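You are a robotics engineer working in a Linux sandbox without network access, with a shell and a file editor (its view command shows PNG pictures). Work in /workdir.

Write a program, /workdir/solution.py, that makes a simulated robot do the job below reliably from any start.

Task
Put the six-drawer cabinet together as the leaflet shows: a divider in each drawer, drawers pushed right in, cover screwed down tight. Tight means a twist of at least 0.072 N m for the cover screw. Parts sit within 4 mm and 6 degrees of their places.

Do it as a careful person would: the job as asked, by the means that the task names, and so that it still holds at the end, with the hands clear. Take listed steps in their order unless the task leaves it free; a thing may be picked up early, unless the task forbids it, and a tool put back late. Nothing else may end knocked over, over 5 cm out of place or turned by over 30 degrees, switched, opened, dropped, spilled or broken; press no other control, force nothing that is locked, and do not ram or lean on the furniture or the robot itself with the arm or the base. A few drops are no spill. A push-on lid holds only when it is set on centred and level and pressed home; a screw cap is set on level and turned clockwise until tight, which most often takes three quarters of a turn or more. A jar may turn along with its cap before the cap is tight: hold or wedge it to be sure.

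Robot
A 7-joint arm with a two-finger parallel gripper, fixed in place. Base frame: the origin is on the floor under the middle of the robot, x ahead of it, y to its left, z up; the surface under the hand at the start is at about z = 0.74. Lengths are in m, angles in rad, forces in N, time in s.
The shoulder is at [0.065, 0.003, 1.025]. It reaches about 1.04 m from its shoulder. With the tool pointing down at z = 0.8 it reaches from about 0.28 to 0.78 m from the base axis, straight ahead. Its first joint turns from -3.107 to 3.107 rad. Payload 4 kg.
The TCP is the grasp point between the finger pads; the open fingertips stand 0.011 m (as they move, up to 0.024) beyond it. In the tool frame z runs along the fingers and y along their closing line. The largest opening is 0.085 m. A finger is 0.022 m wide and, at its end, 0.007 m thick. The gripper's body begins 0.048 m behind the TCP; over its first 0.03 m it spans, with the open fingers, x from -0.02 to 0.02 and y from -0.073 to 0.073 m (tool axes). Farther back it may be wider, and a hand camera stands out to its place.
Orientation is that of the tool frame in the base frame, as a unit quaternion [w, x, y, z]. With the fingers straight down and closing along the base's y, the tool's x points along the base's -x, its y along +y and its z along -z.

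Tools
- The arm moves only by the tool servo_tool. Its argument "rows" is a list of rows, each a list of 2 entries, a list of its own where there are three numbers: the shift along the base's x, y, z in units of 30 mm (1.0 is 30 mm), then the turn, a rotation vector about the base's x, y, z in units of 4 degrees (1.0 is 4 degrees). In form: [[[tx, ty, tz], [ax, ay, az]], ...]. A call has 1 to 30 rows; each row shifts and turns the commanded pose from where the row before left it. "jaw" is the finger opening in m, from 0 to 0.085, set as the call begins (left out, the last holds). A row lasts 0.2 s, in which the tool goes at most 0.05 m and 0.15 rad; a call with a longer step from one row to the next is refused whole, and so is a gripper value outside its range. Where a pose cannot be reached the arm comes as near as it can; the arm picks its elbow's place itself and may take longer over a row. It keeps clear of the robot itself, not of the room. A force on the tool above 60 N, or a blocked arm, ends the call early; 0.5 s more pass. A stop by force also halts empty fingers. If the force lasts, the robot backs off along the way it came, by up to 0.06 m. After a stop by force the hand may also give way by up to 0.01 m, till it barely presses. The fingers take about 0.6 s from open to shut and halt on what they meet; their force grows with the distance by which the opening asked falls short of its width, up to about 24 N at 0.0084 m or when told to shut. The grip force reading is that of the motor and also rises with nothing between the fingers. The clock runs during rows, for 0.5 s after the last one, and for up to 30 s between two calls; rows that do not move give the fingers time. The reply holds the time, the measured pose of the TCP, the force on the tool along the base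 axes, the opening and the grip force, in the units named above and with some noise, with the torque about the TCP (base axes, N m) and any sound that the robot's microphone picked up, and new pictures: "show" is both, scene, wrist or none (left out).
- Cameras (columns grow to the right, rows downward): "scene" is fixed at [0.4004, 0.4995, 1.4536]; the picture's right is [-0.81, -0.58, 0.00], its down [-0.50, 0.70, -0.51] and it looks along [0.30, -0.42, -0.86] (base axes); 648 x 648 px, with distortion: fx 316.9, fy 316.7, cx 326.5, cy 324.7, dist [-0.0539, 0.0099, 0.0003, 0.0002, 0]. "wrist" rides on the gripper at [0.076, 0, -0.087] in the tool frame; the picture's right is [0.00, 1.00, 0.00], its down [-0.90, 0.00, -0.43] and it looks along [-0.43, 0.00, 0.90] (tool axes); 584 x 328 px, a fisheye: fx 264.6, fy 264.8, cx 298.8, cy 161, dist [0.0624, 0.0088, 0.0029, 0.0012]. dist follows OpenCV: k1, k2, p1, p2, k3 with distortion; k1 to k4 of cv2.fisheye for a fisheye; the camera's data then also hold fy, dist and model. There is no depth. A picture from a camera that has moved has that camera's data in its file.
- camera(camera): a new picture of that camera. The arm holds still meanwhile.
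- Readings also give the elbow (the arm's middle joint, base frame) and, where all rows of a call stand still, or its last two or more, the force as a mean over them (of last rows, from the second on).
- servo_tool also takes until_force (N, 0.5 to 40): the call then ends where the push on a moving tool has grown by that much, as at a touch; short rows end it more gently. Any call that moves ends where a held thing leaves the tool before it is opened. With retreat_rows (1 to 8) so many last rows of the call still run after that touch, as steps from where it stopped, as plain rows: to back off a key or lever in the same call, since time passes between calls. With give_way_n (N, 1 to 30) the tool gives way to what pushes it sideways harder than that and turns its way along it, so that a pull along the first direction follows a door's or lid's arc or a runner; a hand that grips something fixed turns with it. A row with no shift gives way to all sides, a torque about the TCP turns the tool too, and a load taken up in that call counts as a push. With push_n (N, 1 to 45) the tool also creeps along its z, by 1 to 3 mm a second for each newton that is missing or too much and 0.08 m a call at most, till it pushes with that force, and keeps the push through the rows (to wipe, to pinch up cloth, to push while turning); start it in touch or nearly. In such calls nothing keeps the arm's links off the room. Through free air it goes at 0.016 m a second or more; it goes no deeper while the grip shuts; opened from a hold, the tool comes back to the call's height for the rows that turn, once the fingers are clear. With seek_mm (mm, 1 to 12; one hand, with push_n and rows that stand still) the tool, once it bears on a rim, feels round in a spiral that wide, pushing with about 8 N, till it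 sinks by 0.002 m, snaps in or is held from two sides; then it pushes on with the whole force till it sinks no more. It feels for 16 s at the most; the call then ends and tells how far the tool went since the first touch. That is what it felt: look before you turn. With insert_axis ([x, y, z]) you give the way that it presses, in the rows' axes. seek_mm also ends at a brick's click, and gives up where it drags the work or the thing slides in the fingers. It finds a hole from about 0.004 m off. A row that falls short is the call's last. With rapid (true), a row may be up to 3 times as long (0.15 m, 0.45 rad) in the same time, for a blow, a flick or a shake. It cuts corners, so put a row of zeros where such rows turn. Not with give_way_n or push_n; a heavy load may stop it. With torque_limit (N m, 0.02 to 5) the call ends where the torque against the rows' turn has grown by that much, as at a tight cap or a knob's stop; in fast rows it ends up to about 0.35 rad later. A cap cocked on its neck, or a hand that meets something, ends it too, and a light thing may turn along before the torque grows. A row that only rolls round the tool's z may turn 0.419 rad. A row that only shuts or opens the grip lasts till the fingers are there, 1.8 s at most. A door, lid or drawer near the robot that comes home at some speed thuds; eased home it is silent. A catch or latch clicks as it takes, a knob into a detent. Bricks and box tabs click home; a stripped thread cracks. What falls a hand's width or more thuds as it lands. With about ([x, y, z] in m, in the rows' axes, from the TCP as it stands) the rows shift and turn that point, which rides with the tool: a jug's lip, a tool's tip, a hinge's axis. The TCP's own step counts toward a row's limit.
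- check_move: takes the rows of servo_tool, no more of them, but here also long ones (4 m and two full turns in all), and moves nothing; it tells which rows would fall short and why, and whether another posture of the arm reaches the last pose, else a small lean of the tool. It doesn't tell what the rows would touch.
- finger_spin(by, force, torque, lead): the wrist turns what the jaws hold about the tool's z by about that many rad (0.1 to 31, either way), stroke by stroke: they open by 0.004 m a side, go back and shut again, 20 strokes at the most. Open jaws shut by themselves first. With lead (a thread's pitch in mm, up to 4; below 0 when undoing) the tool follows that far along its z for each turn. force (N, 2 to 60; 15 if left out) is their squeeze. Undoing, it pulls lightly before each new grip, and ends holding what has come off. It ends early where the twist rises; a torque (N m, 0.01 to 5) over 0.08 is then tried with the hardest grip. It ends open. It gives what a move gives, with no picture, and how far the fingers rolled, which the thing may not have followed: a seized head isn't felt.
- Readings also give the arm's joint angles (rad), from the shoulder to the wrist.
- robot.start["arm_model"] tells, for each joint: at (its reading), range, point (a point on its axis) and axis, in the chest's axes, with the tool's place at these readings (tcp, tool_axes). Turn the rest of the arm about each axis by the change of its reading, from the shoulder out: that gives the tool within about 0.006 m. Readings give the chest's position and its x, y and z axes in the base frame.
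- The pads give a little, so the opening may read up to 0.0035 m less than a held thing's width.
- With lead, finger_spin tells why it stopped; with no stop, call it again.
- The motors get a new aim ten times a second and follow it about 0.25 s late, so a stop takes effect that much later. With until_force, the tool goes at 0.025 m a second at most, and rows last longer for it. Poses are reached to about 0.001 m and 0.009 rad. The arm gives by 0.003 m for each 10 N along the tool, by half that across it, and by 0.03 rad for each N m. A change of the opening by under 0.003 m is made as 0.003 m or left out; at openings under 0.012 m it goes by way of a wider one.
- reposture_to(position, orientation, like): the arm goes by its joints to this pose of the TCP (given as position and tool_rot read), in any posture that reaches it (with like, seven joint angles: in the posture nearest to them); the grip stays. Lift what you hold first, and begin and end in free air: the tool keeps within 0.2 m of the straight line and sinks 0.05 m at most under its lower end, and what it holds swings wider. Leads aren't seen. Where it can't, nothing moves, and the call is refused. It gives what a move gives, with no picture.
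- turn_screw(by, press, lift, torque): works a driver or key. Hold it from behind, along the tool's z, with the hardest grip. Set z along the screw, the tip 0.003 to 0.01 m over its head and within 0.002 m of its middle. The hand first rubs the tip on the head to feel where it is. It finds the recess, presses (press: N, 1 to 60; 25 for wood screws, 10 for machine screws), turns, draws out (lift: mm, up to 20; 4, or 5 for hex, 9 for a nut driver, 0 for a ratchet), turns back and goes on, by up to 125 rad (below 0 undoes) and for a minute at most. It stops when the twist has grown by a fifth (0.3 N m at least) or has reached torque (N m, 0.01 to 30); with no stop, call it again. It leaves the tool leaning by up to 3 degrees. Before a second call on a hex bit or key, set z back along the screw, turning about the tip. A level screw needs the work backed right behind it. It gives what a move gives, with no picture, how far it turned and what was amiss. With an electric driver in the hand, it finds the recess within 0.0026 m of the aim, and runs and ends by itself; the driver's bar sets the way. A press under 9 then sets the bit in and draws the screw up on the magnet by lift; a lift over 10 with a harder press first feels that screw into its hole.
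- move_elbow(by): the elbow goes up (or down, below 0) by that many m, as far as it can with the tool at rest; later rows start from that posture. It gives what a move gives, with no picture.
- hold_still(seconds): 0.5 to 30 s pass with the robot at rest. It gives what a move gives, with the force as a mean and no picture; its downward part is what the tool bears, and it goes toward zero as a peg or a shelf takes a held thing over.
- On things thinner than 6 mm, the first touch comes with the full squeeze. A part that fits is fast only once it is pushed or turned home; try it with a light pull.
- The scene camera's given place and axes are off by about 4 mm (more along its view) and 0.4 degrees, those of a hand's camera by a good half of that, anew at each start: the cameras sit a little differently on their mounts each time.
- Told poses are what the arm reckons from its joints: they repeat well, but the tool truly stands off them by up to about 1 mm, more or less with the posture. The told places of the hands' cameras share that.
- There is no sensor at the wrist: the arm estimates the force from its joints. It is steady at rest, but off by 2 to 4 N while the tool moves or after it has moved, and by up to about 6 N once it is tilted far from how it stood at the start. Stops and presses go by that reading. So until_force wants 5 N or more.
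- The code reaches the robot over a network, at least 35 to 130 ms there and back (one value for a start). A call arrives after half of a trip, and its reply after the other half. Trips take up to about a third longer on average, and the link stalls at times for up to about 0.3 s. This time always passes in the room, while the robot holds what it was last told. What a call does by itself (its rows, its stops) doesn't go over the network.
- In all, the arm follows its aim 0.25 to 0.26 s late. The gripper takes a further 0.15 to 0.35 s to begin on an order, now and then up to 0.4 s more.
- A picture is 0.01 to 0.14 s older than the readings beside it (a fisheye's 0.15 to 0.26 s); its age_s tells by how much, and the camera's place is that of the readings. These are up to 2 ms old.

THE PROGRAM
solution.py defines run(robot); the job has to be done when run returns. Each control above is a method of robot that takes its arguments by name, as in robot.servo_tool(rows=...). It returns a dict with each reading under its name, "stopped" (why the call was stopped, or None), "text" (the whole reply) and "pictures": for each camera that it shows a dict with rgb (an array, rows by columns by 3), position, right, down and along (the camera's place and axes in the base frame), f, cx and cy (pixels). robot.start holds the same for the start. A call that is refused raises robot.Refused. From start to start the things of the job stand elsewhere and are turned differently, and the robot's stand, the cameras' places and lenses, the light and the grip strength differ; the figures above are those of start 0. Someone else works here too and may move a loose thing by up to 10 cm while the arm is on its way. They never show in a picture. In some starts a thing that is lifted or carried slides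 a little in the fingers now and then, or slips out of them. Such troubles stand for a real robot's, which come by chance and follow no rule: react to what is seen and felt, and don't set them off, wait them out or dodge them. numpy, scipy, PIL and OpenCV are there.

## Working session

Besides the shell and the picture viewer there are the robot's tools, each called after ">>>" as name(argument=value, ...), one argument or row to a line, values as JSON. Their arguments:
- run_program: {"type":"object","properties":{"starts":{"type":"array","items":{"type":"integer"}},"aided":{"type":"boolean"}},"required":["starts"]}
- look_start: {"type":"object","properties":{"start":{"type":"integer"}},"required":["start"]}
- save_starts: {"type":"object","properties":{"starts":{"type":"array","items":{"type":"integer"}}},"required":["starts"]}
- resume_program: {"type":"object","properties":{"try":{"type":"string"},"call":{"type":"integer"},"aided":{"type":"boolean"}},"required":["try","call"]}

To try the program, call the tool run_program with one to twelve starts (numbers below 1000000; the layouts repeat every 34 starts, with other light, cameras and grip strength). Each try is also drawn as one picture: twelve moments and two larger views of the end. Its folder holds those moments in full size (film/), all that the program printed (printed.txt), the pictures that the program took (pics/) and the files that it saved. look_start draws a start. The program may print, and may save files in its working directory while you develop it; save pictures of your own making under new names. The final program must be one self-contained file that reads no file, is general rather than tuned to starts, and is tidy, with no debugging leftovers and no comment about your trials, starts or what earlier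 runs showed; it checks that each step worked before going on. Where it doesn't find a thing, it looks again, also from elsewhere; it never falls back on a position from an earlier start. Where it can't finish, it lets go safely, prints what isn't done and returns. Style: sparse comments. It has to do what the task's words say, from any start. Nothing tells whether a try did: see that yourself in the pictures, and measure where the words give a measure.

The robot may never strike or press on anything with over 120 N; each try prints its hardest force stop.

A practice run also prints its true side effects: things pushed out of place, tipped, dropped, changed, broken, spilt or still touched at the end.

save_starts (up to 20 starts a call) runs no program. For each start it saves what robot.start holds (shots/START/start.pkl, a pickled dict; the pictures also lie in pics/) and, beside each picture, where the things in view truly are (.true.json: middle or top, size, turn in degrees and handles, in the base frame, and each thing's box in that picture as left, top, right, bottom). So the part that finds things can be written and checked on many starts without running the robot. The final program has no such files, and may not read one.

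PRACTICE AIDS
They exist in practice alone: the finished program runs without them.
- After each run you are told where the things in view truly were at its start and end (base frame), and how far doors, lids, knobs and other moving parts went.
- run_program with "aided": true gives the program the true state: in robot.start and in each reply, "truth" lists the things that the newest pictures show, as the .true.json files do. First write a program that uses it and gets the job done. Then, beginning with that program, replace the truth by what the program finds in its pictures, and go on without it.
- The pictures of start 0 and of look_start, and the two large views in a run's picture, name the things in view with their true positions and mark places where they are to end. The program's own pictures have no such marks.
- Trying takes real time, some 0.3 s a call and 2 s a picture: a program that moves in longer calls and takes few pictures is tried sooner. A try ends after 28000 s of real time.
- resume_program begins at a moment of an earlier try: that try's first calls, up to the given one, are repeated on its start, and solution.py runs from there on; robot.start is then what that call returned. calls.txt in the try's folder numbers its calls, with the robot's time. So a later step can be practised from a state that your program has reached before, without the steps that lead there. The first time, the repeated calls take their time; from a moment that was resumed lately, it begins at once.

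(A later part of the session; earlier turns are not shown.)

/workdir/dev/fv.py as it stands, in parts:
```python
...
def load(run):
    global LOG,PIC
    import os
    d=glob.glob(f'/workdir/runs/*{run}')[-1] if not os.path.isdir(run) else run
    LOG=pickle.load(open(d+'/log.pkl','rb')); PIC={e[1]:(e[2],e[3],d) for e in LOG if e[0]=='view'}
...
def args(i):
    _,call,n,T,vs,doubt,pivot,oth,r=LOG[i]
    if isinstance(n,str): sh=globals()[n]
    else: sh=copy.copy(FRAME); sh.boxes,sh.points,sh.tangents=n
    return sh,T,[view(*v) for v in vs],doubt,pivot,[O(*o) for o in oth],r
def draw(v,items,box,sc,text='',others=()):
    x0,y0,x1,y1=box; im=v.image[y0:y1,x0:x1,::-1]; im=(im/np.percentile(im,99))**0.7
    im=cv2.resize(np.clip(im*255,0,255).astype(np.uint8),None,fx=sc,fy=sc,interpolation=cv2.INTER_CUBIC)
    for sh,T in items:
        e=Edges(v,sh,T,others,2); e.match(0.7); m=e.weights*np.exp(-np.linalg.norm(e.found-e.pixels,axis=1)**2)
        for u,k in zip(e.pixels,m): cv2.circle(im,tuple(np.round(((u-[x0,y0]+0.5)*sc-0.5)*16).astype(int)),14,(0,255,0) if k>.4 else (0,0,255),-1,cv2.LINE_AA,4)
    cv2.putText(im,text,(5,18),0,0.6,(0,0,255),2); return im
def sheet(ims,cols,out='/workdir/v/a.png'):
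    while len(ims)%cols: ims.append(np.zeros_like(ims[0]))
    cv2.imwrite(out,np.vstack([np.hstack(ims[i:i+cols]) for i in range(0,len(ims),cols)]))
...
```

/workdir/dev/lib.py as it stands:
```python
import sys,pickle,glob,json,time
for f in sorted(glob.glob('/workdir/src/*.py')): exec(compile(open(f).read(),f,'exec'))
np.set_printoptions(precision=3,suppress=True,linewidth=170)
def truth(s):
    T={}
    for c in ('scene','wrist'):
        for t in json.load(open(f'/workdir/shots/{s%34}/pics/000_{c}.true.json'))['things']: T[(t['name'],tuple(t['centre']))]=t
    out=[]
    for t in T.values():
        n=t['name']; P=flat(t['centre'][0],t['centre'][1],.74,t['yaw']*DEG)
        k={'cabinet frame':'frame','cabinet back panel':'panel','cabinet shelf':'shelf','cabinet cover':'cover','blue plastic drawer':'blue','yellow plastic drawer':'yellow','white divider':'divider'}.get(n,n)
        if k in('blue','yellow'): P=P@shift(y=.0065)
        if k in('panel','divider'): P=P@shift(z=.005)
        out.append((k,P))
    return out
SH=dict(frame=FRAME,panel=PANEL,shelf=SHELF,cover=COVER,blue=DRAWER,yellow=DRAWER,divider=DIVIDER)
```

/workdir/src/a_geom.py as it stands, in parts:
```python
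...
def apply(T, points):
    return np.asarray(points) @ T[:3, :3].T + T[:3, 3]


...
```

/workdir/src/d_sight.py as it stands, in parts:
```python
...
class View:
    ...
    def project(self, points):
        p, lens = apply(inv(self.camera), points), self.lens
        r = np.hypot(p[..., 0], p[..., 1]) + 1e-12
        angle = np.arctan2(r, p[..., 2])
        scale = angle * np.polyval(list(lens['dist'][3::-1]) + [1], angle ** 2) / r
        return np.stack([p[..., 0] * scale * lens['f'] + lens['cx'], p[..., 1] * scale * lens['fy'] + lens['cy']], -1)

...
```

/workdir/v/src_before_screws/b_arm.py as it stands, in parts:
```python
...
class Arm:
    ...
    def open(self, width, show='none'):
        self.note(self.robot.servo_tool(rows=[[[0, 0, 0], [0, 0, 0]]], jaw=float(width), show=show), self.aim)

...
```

```bash
cd /workdir; for r in runs/024*; do echo == $r; awk '/find_screw/{p=1} p' $r/log.txt | grep -vE ' mv |fit .*(whole|COVER|RACK)|as much as was asked|found' | cut -c1-170 | head -70; done
```

```text
== runs/024_start0
  40   106 find_screw
  44   127    fit 125 SCREW (-0.2 0.0 -0.0 | -0.0 -0.0 0.0) 0.33/93
  44   127    fit 126 SCREW (-0.8 -0.0 -0.0 | -0.0 -0.0 -0.0) 0.49/92
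  44   127 take screw lean0 w8
  45   133    fit 132 SCREW (0.6 0.5 -0.0 | -0.0 0.0 0.0) 0.67/29
  48   138    settle 0.37 -> 0.37 in 0
  50   140    HELD 147 SCREW (0.9 0.2 0.5 | -0.0 0.1 0.0) 0.65/28
  51   142 feel_in cover 
  52   145    HELD 153 SCREW (-0.8 -0.2 -0.3 | -0.0 -0.2 -0.0) 0.73/42
  55   151    fit 165 SCREW (-0.7 -0.2 -0.0 | 0.3 -0.7 0.0) 0.74/43
  58   154    settle 0.48 -> 0.23 in 2
  60   157    fit 179 SCREW (-0.9 0.4 -0.0 | -0.2 -3.5 -0.0) 0.59/40
  61   158    settle 0.16 -> 0.16 in 0
  63   162    settle 0.18 -> 0.18 in 0
  65   165    settle 0.26 -> 0.26 in 0
  68   169    settle 0.43 -> 0.22 in 1
  79   179    settle 0.39 -> 0.21 in 9
  89   188    settle 0.56 -> 0.16 in 8
  92   192    settle 1.01 -> 0.17 in 1
  93   194 release cover
  97   206    fit 260 HEAD (0.3 -0.1 -1.8 | 0.0 -0.0 -0.0) 0.58/60
  97   206 head 6.2
 102   216    settle 0.83 -> 0.31 in 3
 104   290   ! finger_spin  fingers rolled: 14.835|strokes: 8
 106   294   ! servo_tool  out of reach, approached as far as the arm can: row 6 (row 6: joint 7 at its end (1 is at the shoulder); short by 0.002 m and 0.122 rad)
 106   294   MISHAP in screw_in the arm was stopped: it fell short
 106   294 END y('head', r and round(r * 1e3, 1)); return r File "solution.py", line 1337, in head_height view = self.look(self.arm.within_reach(tool_pose(apply(cover.pos
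 106   294 cpu 21
== runs/024_start1
  35    98 find_screw
  38   111    fit 113 SCREW (0.0 0.3 -0.0 | 0.0 0.0 -0.0) 0.41/92
  38   111    fit 114 SCREW (0.4 0.2 0.0 | 0.0 0.0 -0.0) 0.38/91
  38   111 scan
  50   141 specks [(7.1, 0.644, -0.478), (6.8, 0.664, 0.098), (5.3, 0.676, 0.026), (4.4, 0.512, -0.358), (4.4, 0.632, 0.278), (3.8, 0.612, 0.142), (3.5, 0.656, 0.462), (3
  53   160    lying [0.6449, -0.476] 5 0.69
  58   189    lying [0.665, 0.1001] -85 0.89
  58   189    fit 169 SCREW (-0.2 0.6 -0.0 | 0.0 -0.0 -0.8) 0.73/92
  58   189 fetch screw 
  58   189 take screw lean-81 w8
  60   208    lying [0.665, 0.1001] -90 0.78
  60   208    fit 175 SCREW (-0.0 0.4 -0.0 | -0.0 -0.0 -0.2) 0.71/52
  62   211    fit 181 SCREW (-0.2 -0.6 0.0 | -0.0 -0.0 -0.0) 0.69/54
  63   212    settle 0.46 -> 0.46 in 0
  65   214    HELD 189 SCREW (-0.1 0.1 0.0 | -0.0 -0.0 0.0) 0.64/43
  66   216 set_down 
  67   221    HELD 195 SCREW (1.4 0.0 -4.9 | -0.0 5.4 0.0) 0.79/42
  69   225 release 
  71   228    lying [0.4366, -0.0504] -150 0.82
  71   228    fit 205 SCREW (0.0 0.5 -0.0 | 0.0 0.0 1.5) 0.81/54
  71   228 take screw lean-18 w8
  72   234    lying [0.4387, -0.0494] -145 0.84
  72   234    fit 209 SCREW (0.0 -0.5 -0.0 | 0.0 0.0 0.9) 0.62/53
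  74   238    fit 215 SCREW (-0.3 0.5 0.0 | -0.0 0.0 -0.4) 0.72/55
  77   241    settle 0.58 -> 0.44 in 2
  79   243    HELD 227 SCREW (0.0 0.4 -0.0 | -0.2 -0.0 -0.0) 0.79/49
  80   245 feel_in cover 
  81   251    HELD 233 SCREW (-0.1 0.1 -0.2 | -0.1 -0.0 0.0) 0.78/47
  84   257    fit 245 SCREW (0.2 0.1 0.0 | 0.3 -0.3 0.0) 0.79/45
  87   260    settle 0.51 -> 0.27 in 2
  88   263 release cover
  92   274    fit 268 HEAD (0.1 -0.5 -0.7 | -0.0 -0.0 0.0) 0.73/60
  92   274 head 7.3
  95   282    settle 1.18 -> 0.23 in 1
  97   344   ! finger_spin  fingers rolled: 15.01|strokes: 6
  99   347   ! servo_tool  out of reach, approached as far as the arm can: row 5 (row 5: joint 7 at its end (1 is at the shoulder); short by 0.001 m and 0.052 rad)
  99   347   MISHAP in screw_in the arm was stopped: it fell short
  99   347 END y('head', r and round(r * 1e3, 1)); return r File "solution.py", line 1337, in head_height view = self.look(self.arm.within_reach(tool_pose(apply(cover.pos
  99   347 cpu 39
```

```bash
cd /workdir && cat > dev/q10.py <<'E'
exec(open('/workdir/dev/fv.py').read())
ims=[]
def add(i,raw=False):
    sh,T,V,doubt,piv,oth,r=args(i)
    for v in V:
        u=v.project(apply(r[0],sh.centre)).round().astype(int); box=(u[0]-20,u[1]-22,u[0]+20,u[1]+22)
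        ims.append(draw(v,[(sh,r[0])],box,7,str(i)))
load('024_start0'); add(260); add(165); add(179)
load('024_start1'); add(268); add(233); add(245)
sheet(ims,4)
E
python dev/q10.py
```

```text
(no output)
```

```bash
cd /workdir && ls && wc -l src/*.py
```

```text
build.sh
dev
pics
runs
shots
solution.py
src
start0
v
  191 src/a_geom.py
  146 src/b_arm.py
  145 src/c_parts.py
  260 src/d_sight.py
   98 src/e_map.py
  361 src/f_cell.py
  195 src/g_job.py
 1396 total
```

```bash
cd /workdir && cat src/a_geom.py src/b_arm.py
```

```text
"""Assembles the six-drawer cabinet: parts are located by fitting box models to the wrist camera's pictures."""
import copy
import functools
import itertools

import cv2
import numpy as np
from numpy.linalg import inv
from scipy import ndimage
from scipy.spatial import cKDTree
from scipy.spatial.transform import Rotation

MM = 1e-3
DEG = np.pi / 180
UP = np.array([0.0, 0.0, 1.0])


# ---------------------------------------------------------------- poses (4 x 4 matrices)

def pose(at=(0, 0, 0), axes=None):
    T = np.eye(4)
    T[:3, 3] = at
    if axes is not None:
        T[:3, :3] = axes
    return T


def shift(x=0.0, y=0.0, z=0.0):
    return pose((x, y, z))


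def turn(x=0.0, y=0.0, z=0.0):
    return pose(axes=cv2.Rodrigues(np.array([x, y, z], float))[0])


def flat(x, y, z, yaw):
    return shift(x, y, z) @ turn(z=yaw)


def apply(T, points):
    return np.asarray(points) @ T[:3, :3].T + T[:3, 3]


def rotvec(T):
    return Rotation.from_matrix(T[:3, :3]).as_rotvec()


def yaw_of(T):
    return np.arctan2(T[1, 0] - T[0, 1], T[0, 0] + T[1, 1])


def wrap(angle):
    return (angle + np.pi) % (2 * np.pi) - np.pi


def unit(v):
    return v / np.maximum(np.linalg.norm(v, axis=-1, keepdims=True), 1e-12)


def gap(A, B):
    """Distance and angle between two poses."""
    return np.linalg.norm(A[:3, 3] - B[:3, 3]), np.linalg.norm(rotvec(inv(A) @ B))


def nudge(T, step, pivot):
    """T shifted by step[:3] and turned by step[3:], both in the axes of the pose pivot."""
    return pivot @ pose(step[:3]) @ turn(*step[3:]) @ inv(pivot) @ T


DOWN, ABOUT = turn(y=np.pi), turn(z=np.pi)
MOUNT = pose((0.0756, 0.0, -0.0868), np.array([[0, -0.90260, -0.43048], [1, 0, 0], [0, -0.43048, 0.90260]]))


# ---------------------------------------------------------------- shapes

class Shape:
    """Boxes (x0, x1, y0, y1, z0, z1) and level rings (x, y, z, radius) in mm, with points along their edges."""

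    def __init__(self, boxes, rings=(), hidden=(), step=2.5):
        drawn = np.sort(np.array(boxes, float).reshape(-1, 3, 2), axis=2) * MM
        self.boxes = np.concatenate([drawn, np.sort(np.array(hidden, float).reshape(-1, 3, 2), axis=2) * MM])
        self.low, self.high = self.boxes[:, :, 0].min(0), self.boxes[:, :, 1].max(0)
        self.centre = (self.low + self.high) / 2
        points, tangents = [], []
        for box, axis in itertools.product(drawn, range(3)):
            length = box[axis, 1] - box[axis, 0]
            if length < 4 * MM and len(drawn) > 1:
                continue
            spots = np.linspace(0.4, 0.6, 7) if length < 4 * MM else np.linspace(0, 1, max(3, int(length / step / MM) + 1))[1:-1]
            a, b = np.delete(np.eye(3), axis, 0)
            for i, j in itertools.product((0, 1), repeat=2):
                line = np.outer(box[axis, 0] + length * spots, np.eye(3)[axis])
                line += a * (box[:, i] @ a) + b * (box[:, j] @ b)
                filled = [self.holds(line + 5e-5 * (u * a + v * b)) for u in (-1, 1) for v in (-1, 1)]
                line = line[np.sum(filled, 0) % 2 == 1]
                points.append(line)
                tangents.append(np.tile(np.eye(3)[axis] * length, (len(line), 1)))
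        for x, y, z, radius in rings:
            t = np.arange(12) * np.pi / 6
            points.append(np.c_[x + radius * np.cos(t), y + radius * np.sin(t), z + 0 * t] * MM)
            tangents.append(np.c_[-np.sin(t), np.cos(t), 0 * t] * radius * MM)
        self.points, self.tangents = np.concatenate(points), np.concatenate(tangents)
        self.corners = np.array(list(itertools.product(*zip(self.low, self.high))))

    def holds(self, points, margin=0.0):
        p = points[:, None, :]
        return ((p > self.boxes[:, :, 0] - margin) & (p < self.boxes[:, :, 1] + margin)).all(2).any(1)

    def covers(self, points, margin=0.0):
        return ((points[:, :2] > self.low[:2] - margin) & (points[:, :2] < self.high[:2] + margin)).all(1)

    def outline(self, eye):
        """The edge points in sight of the eye, with tangents as long as the edges run straight."""
        seen = ~hides(self.boxes, eye, self.points)
        return self.points[seen], self.tangents[seen]

    def only(self, chosen):
        part = copy.copy(self)
        part.points, part.tangents = self.points[chosen], self.tangents[chosen]
        return part

    def bearing(self, shape, T):
        """The shape together with another that stands square on it."""
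        both, T = copy.copy(self), pose(T[:3, 3], np.round(T[:3, :3]))
        boxes = np.sort(apply(T, shape.boxes.transpose(0, 2, 1)).transpose(0, 2, 1), axis=2)
        both.boxes, both.points = np.concatenate([self.boxes, boxes]), np.concatenate([self.points, apply(T, shape.points)])
        both.tangents = np.concatenate([self.tangents, shape.tangents @ T[:3, :3].T])
        return both

    def marks(self):
        """The shape with only those edges that tell its front from its back."""
        return self.only(cKDTree(self.points * [-1, -1, 1]).query(self.points)[0] > 1.8 * MM)


class Turned(Shape):
    """Cylinders (radius, z0, z1 in mm) about the z axis."""

    def __init__(self, cylinders):
        super().__init__([[-0.7 * r, 0.7 * r, -0.7 * r, 0.7 * r, z0, z1] for r, z0, z1 in cylinders])
        self.cylinders = np.array(cylinders) * MM

    def outline(self, eye):
        t = np.arctan2(eye[1], eye[0]) + np.arange(24) * np.pi / 12
        out, along = np.c_[np.cos(t), np.sin(t), 0 * t], np.c_[-np.sin(t), np.cos(t), 0 * t]
        points, tangents = [], []
        for radius, z0, z1 in self.cylinders:
            for z, faced in ((z0, eye[2] < z0), (z1, eye[2] > z1)):
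                rim = np.flatnonzero((out @ eye > 0) != faced)[::1 + (radius < 3 * MM)]
                points.append(radius * out[rim] + z * UP)
                tangents.append(radius * along[rim])
            for side in out[[6, 18]]:
                points.append(radius * side + np.arange(z0 + MM, z1 - MM / 2, MM)[:, None] * UP)
                tangents.append(np.tile((z1 - z0) * UP, (len(points[-1]), 1)))
        points, tangents = np.concatenate(points), np.concatenate(tangents)
        seen = ~hides(self.boxes, eye, points) & ~hides(self.boxes, 2 * points.mean(0) - eye, points)
        return points[seen], tangents[seen]


class Lines:
    """Straight edges (two ends in mm) and their mirror images in y, never hidden."""

    def __init__(self, ends):
        ends = np.concatenate([ends, np.array(ends) * [1, -1, 1]]) * MM
        self.points = np.concatenate([np.linspace(a, b, 6) for a, b in ends])
        self.tangents = np.repeat(ends[:, 1] - ends[:, 0], 6, 0)

    def outline(self, eye):
        return self.points, self.tangents


def hides(boxes, eye, points):
    """Which points the boxes hide from the eye."""
    ray = points - eye
    ray[ray == 0] = 1e-12
    end = 1 - 3e-4 / np.linalg.norm(ray, axis=1)
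    slope = (1 / ray).T.copy()
    hidden = np.zeros(len(points), bool)
    for box in boxes + [2e-5, -2e-5] - eye[:, None]:
        a, b = box[:, :1] * slope, box[:, 1:] * slope
        enter, leave = np.minimum(a, b).max(0), np.maximum(a, b).min(0)
        hidden |= (enter < leave) & (leave > 0) & (enter < end)
    return hidden


def mirrored(items, axes='x'):
    """Boxes together with their mirror images."""
    items = [list(item) for item in items]
    for axis in axes:
        k = 2 * 'xy'.index(axis)
        items += [item[:k] + [-item[k + 1], -item[k]] + item[k + 2:] for item in items]
    return items


# ---------------------------------------------------------------- the arm

class Kinematics:
    def __init__(self, start):
        model, chest = start['arm_model'], np.array(start['chest axes'], float).T
        self.range = np.array(model['range'])
        self.points = np.array(model['point']) @ chest.T + start['chest position']
        self.axes = unit(np.array(model['axis']) @ chest.T)
        self.tool = pose(chest @ model['tcp'] + start['chest position'], chest @ np.array(model['tool_axes']).T)
        self.shoulder = np.r_[self.points[0, :2], self.points[1, 2]]
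        self.hand = np.linalg.norm(self.tool[:3, 3] - self.points[5])
        self.span = np.linalg.norm(self.points[[3, 5]] - [self.shoulder, self.points[3]], axis=1).sum()

    def polar(self, p):
        d = p[:2] - self.shoulder[:2]
        return np.hypot(*d), np.arctan2(d[1], d[0])

    def spare(self, T):
        """How much farther the arm could stretch at this pose."""
        return self.span - np.linalg.norm(T[:3, 3] - self.hand * T[:3, 2] - self.shoulder)

    def joints(self, T):
        """Joint angles for a pose, with the elbow up."""
        wrist = T[:3, 3] - self.hand * T[:3, 2]
        radius, bearing = self.polar(wrist)
        upper = np.linalg.norm(self.points[3] - self.shoulder)
        fore = self.span - upper
        d = min(np.linalg.norm(wrist - self.shoulder), self.span - 1e-4)
        elbow = np.arccos(np.clip((d * d - upper ** 2 - fore ** 2) / (2 * upper * fore), -1, 1))
        lift = np.arctan2(radius, wrist[2] - self.shoulder[2]) - np.arctan2(fore * np.sin(elbow), upper + fore * np.cos(elbow))
        R = inv(turn(z=bearing) @ turn(y=lift + elbow)) @ T @ turn(z=np.pi)
        return np.array([bearing, lift, 0, elbow, -np.arctan2(R[1, 2], R[0, 2]),
                         np.arccos(np.clip(R[2, 2], -1, 1)), -np.arctan2(R[2, 1], -R[2, 0])])

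    def winding(self, T):
        """How far the tool is turned about its own axis, counted on beyond a half turn."""
        q = self.joints(T)
        back = np.pi * np.round(q[4] / np.pi) * (q[5] < 0.5)
        return q[0] + (q[4] - back) * np.cos(q[5]) + wrap(q[6] + back)

    def strain(self, T):
        """Grows from zero as a pose nears the arm's limits; over 1 it is hardly within reach."""
        q = self.joints(T)
        margin = np.minimum(q - self.range[:, 0], self.range[:, 1] - q)
        return max(0, 1 - (self.spare(T) - 0.008) / 0.03, 1 - margin[[1, 3, 5]].min() / 0.25, 1.1 - margin[6] / 0.6,
                   1.5 - q[5] / 0.35, (abs(q[4]) - 1.4) / 0.6)


def lean_and_yaw(T):
    """A tool's orientation as a yaw from DOWN and a lean that follows it."""
    axis = np.cross(-UP, T[:3, 2])
    lean = unit(axis) * np.arctan2(np.linalg.norm(axis), -T[2, 2])
    return lean, yaw_of(turn(*-lean) @ T @ DOWN)


def tool_pose(at, yaw, lean=(0, 0, 0)):
    return pose(at) @ turn(*lean) @ turn(z=yaw) @ DOWN


class Arm:
    def __init__(self, robot):
        self.robot, self.kin = robot, Kinematics(robot.start)
        self.note(robot.start)

    def note(self, reply, aim=None, free=False):
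        """Takes in a reply. Rows go on from the commanded pose, which the measured one scatters about."""
        w, x, y, z = reply['tool_rot']
        self.tool = pose(reply['position'], Rotation.from_quat([x, y, z, w]).as_matrix())
        if aim is None or reply['stopped'] or gap(aim, self.tool)[0] > 6 * MM or gap(aim, self.tool)[1] > 3 * DEG:
            self.aim, self.readings = self.tool, 1
        elif not free:
            self.aim = aim
        else:
            self.readings = min(self.readings + 1, 6)
            self.aim = nudge(aim, np.r_[apply(inv(aim), self.tool[:3, 3]), rotvec(inv(aim) @ self.tool)] / self.readings, aim)
        self.joints, self.force = np.array(reply['joint angles']), np.array(reply['force'])
        self.width, self.stopped, self.reply = reply['width'], reply['stopped'], reply
        return reply

    def between(self, A, B, pace, spin):
        """Poses on the way from A to B; the wrist turns the way that its last joint allows."""
        (lean_a, yaw_a), (lean_b, yaw_b) = lean_and_yaw(A), lean_and_yaw(B)
        sweep = wrap(yaw_b - yaw_a)
        if abs(sweep) > 0.3:
            needed = self.kin.winding(B) - self.kin.winding(A)
            sweep = needed + wrap(sweep - needed)
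        count = int(max(np.linalg.norm(B[:3, 3] - A[:3, 3]) / pace,
                        np.hypot(sweep, np.linalg.norm(lean_b - lean_a)) / spin)) + 1
        return [tool_pose(A[:3, 3] + t * (B[:3, 3] - A[:3, 3]), yaw_a + t * sweep, lean_a + t * (lean_b - lean_a))
                for t in np.arange(1, count + 1) / count]

    def move(self, *goals, pace=0.04, spin=0.11, rest=0, show='none', **options):
        """Goes through the poses in straight lines; False if the arm was stopped on the way."""
        path = [self.aim]
        for goal in goals:
            path += self.between(path[-1], goal, pace, spin)
        path += path[-1:] * rest
        rows = [[((B[:3, 3] - A[:3, 3]) / 0.03).tolist(), (rotvec(B @ inv(A)) / (4 * DEG)).tolist()]
                for A, B in zip(path, path[1:])]
        for i in range(0, len(rows), 30):
            reply = self.robot.servo_tool(rows=rows[i:i + 30], show=show if i + 30 >= len(rows) else 'none', **options)
            end = path[min(i + 30, len(rows))]
            self.note(reply, end, bool(goals) and 'until_force' not in options)
            if not self.stopped and (gap(end, self.tool)[0] > 8 * MM or gap(end, self.tool)[1] > 4 * DEG):
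                self.stopped = 'it fell short'
            if self.stopped:
                return False
        return True

    def settle(self, goal, points, tolerance):
        """The joints move in small jumps: eases the pose on till points that ride with the tool stand near their aims."""
        for _ in range(10):
            if np.linalg.norm((apply(goal, points) - apply(self.tool, points))[:, :2], axis=1).max() < tolerance:
                break
            step = np.r_[apply(inv(self.tool), goal[:3, 3]), rotvec(inv(self.tool) @ goal)]
            self.move(nudge(self.aim, 0.3 * step, self.aim))

    def reposture(self, T):
        x, y, z, w = Rotation.from_matrix(T[:3, :3]).as_quat().tolist()
        self.note(self.robot.reposture_to(position=T[:3, 3].tolist(), orientation=[w, x, y, z],
                                          like=self.kin.joints(T).tolist()))

    def open(self, width, show='none'):
        self.note(self.robot.servo_tool(rows=[[[0, 0, 0], [0, 0, 0]]], jaw=float(width), show=show), self.aim)

    def within_reach(self, T):
        """The pose, drawn toward the shoulder as far as the arm needs."""
        while self.kin.spare(T) < 0.012:
            T = pose(0.004 * unit((self.kin.shoulder - T[:3, 3]) * [1, 1, 0])) @ T
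        return T

    def route(self, goal, height):
        """Poses that lead up, round the shoulder at the given height and over to the goal."""
        ends = [self.aim, goal]
        above = [self.within_reach(shift(z=max(0, height - T[2, 3])) @ T) for T in ends]
        (radius_a, bearing_a), (radius_b, bearing_b) = (self.kin.polar(T[:3, 3]) for T in above)
        steps = self.between(*above, 0.03, 0.1)
        for i, T in enumerate(steps[:-1], 1):
            t = i / len(steps)
            radius = radius_a + t * (radius_b - radius_a)
            radius -= max(0, radius - 0.55) * min(1, abs(bearing_b - bearing_a) / 0.6) * np.sin(np.pi * t)
            bearing = bearing_a + t * (bearing_b - bearing_a)
            T[:2, 3] = self.kin.shoulder[:2] + radius * np.array([np.cos(bearing), np.sin(bearing)])
        return above[:1] + [self.within_reach(T) for T in steps] + [goal]
```

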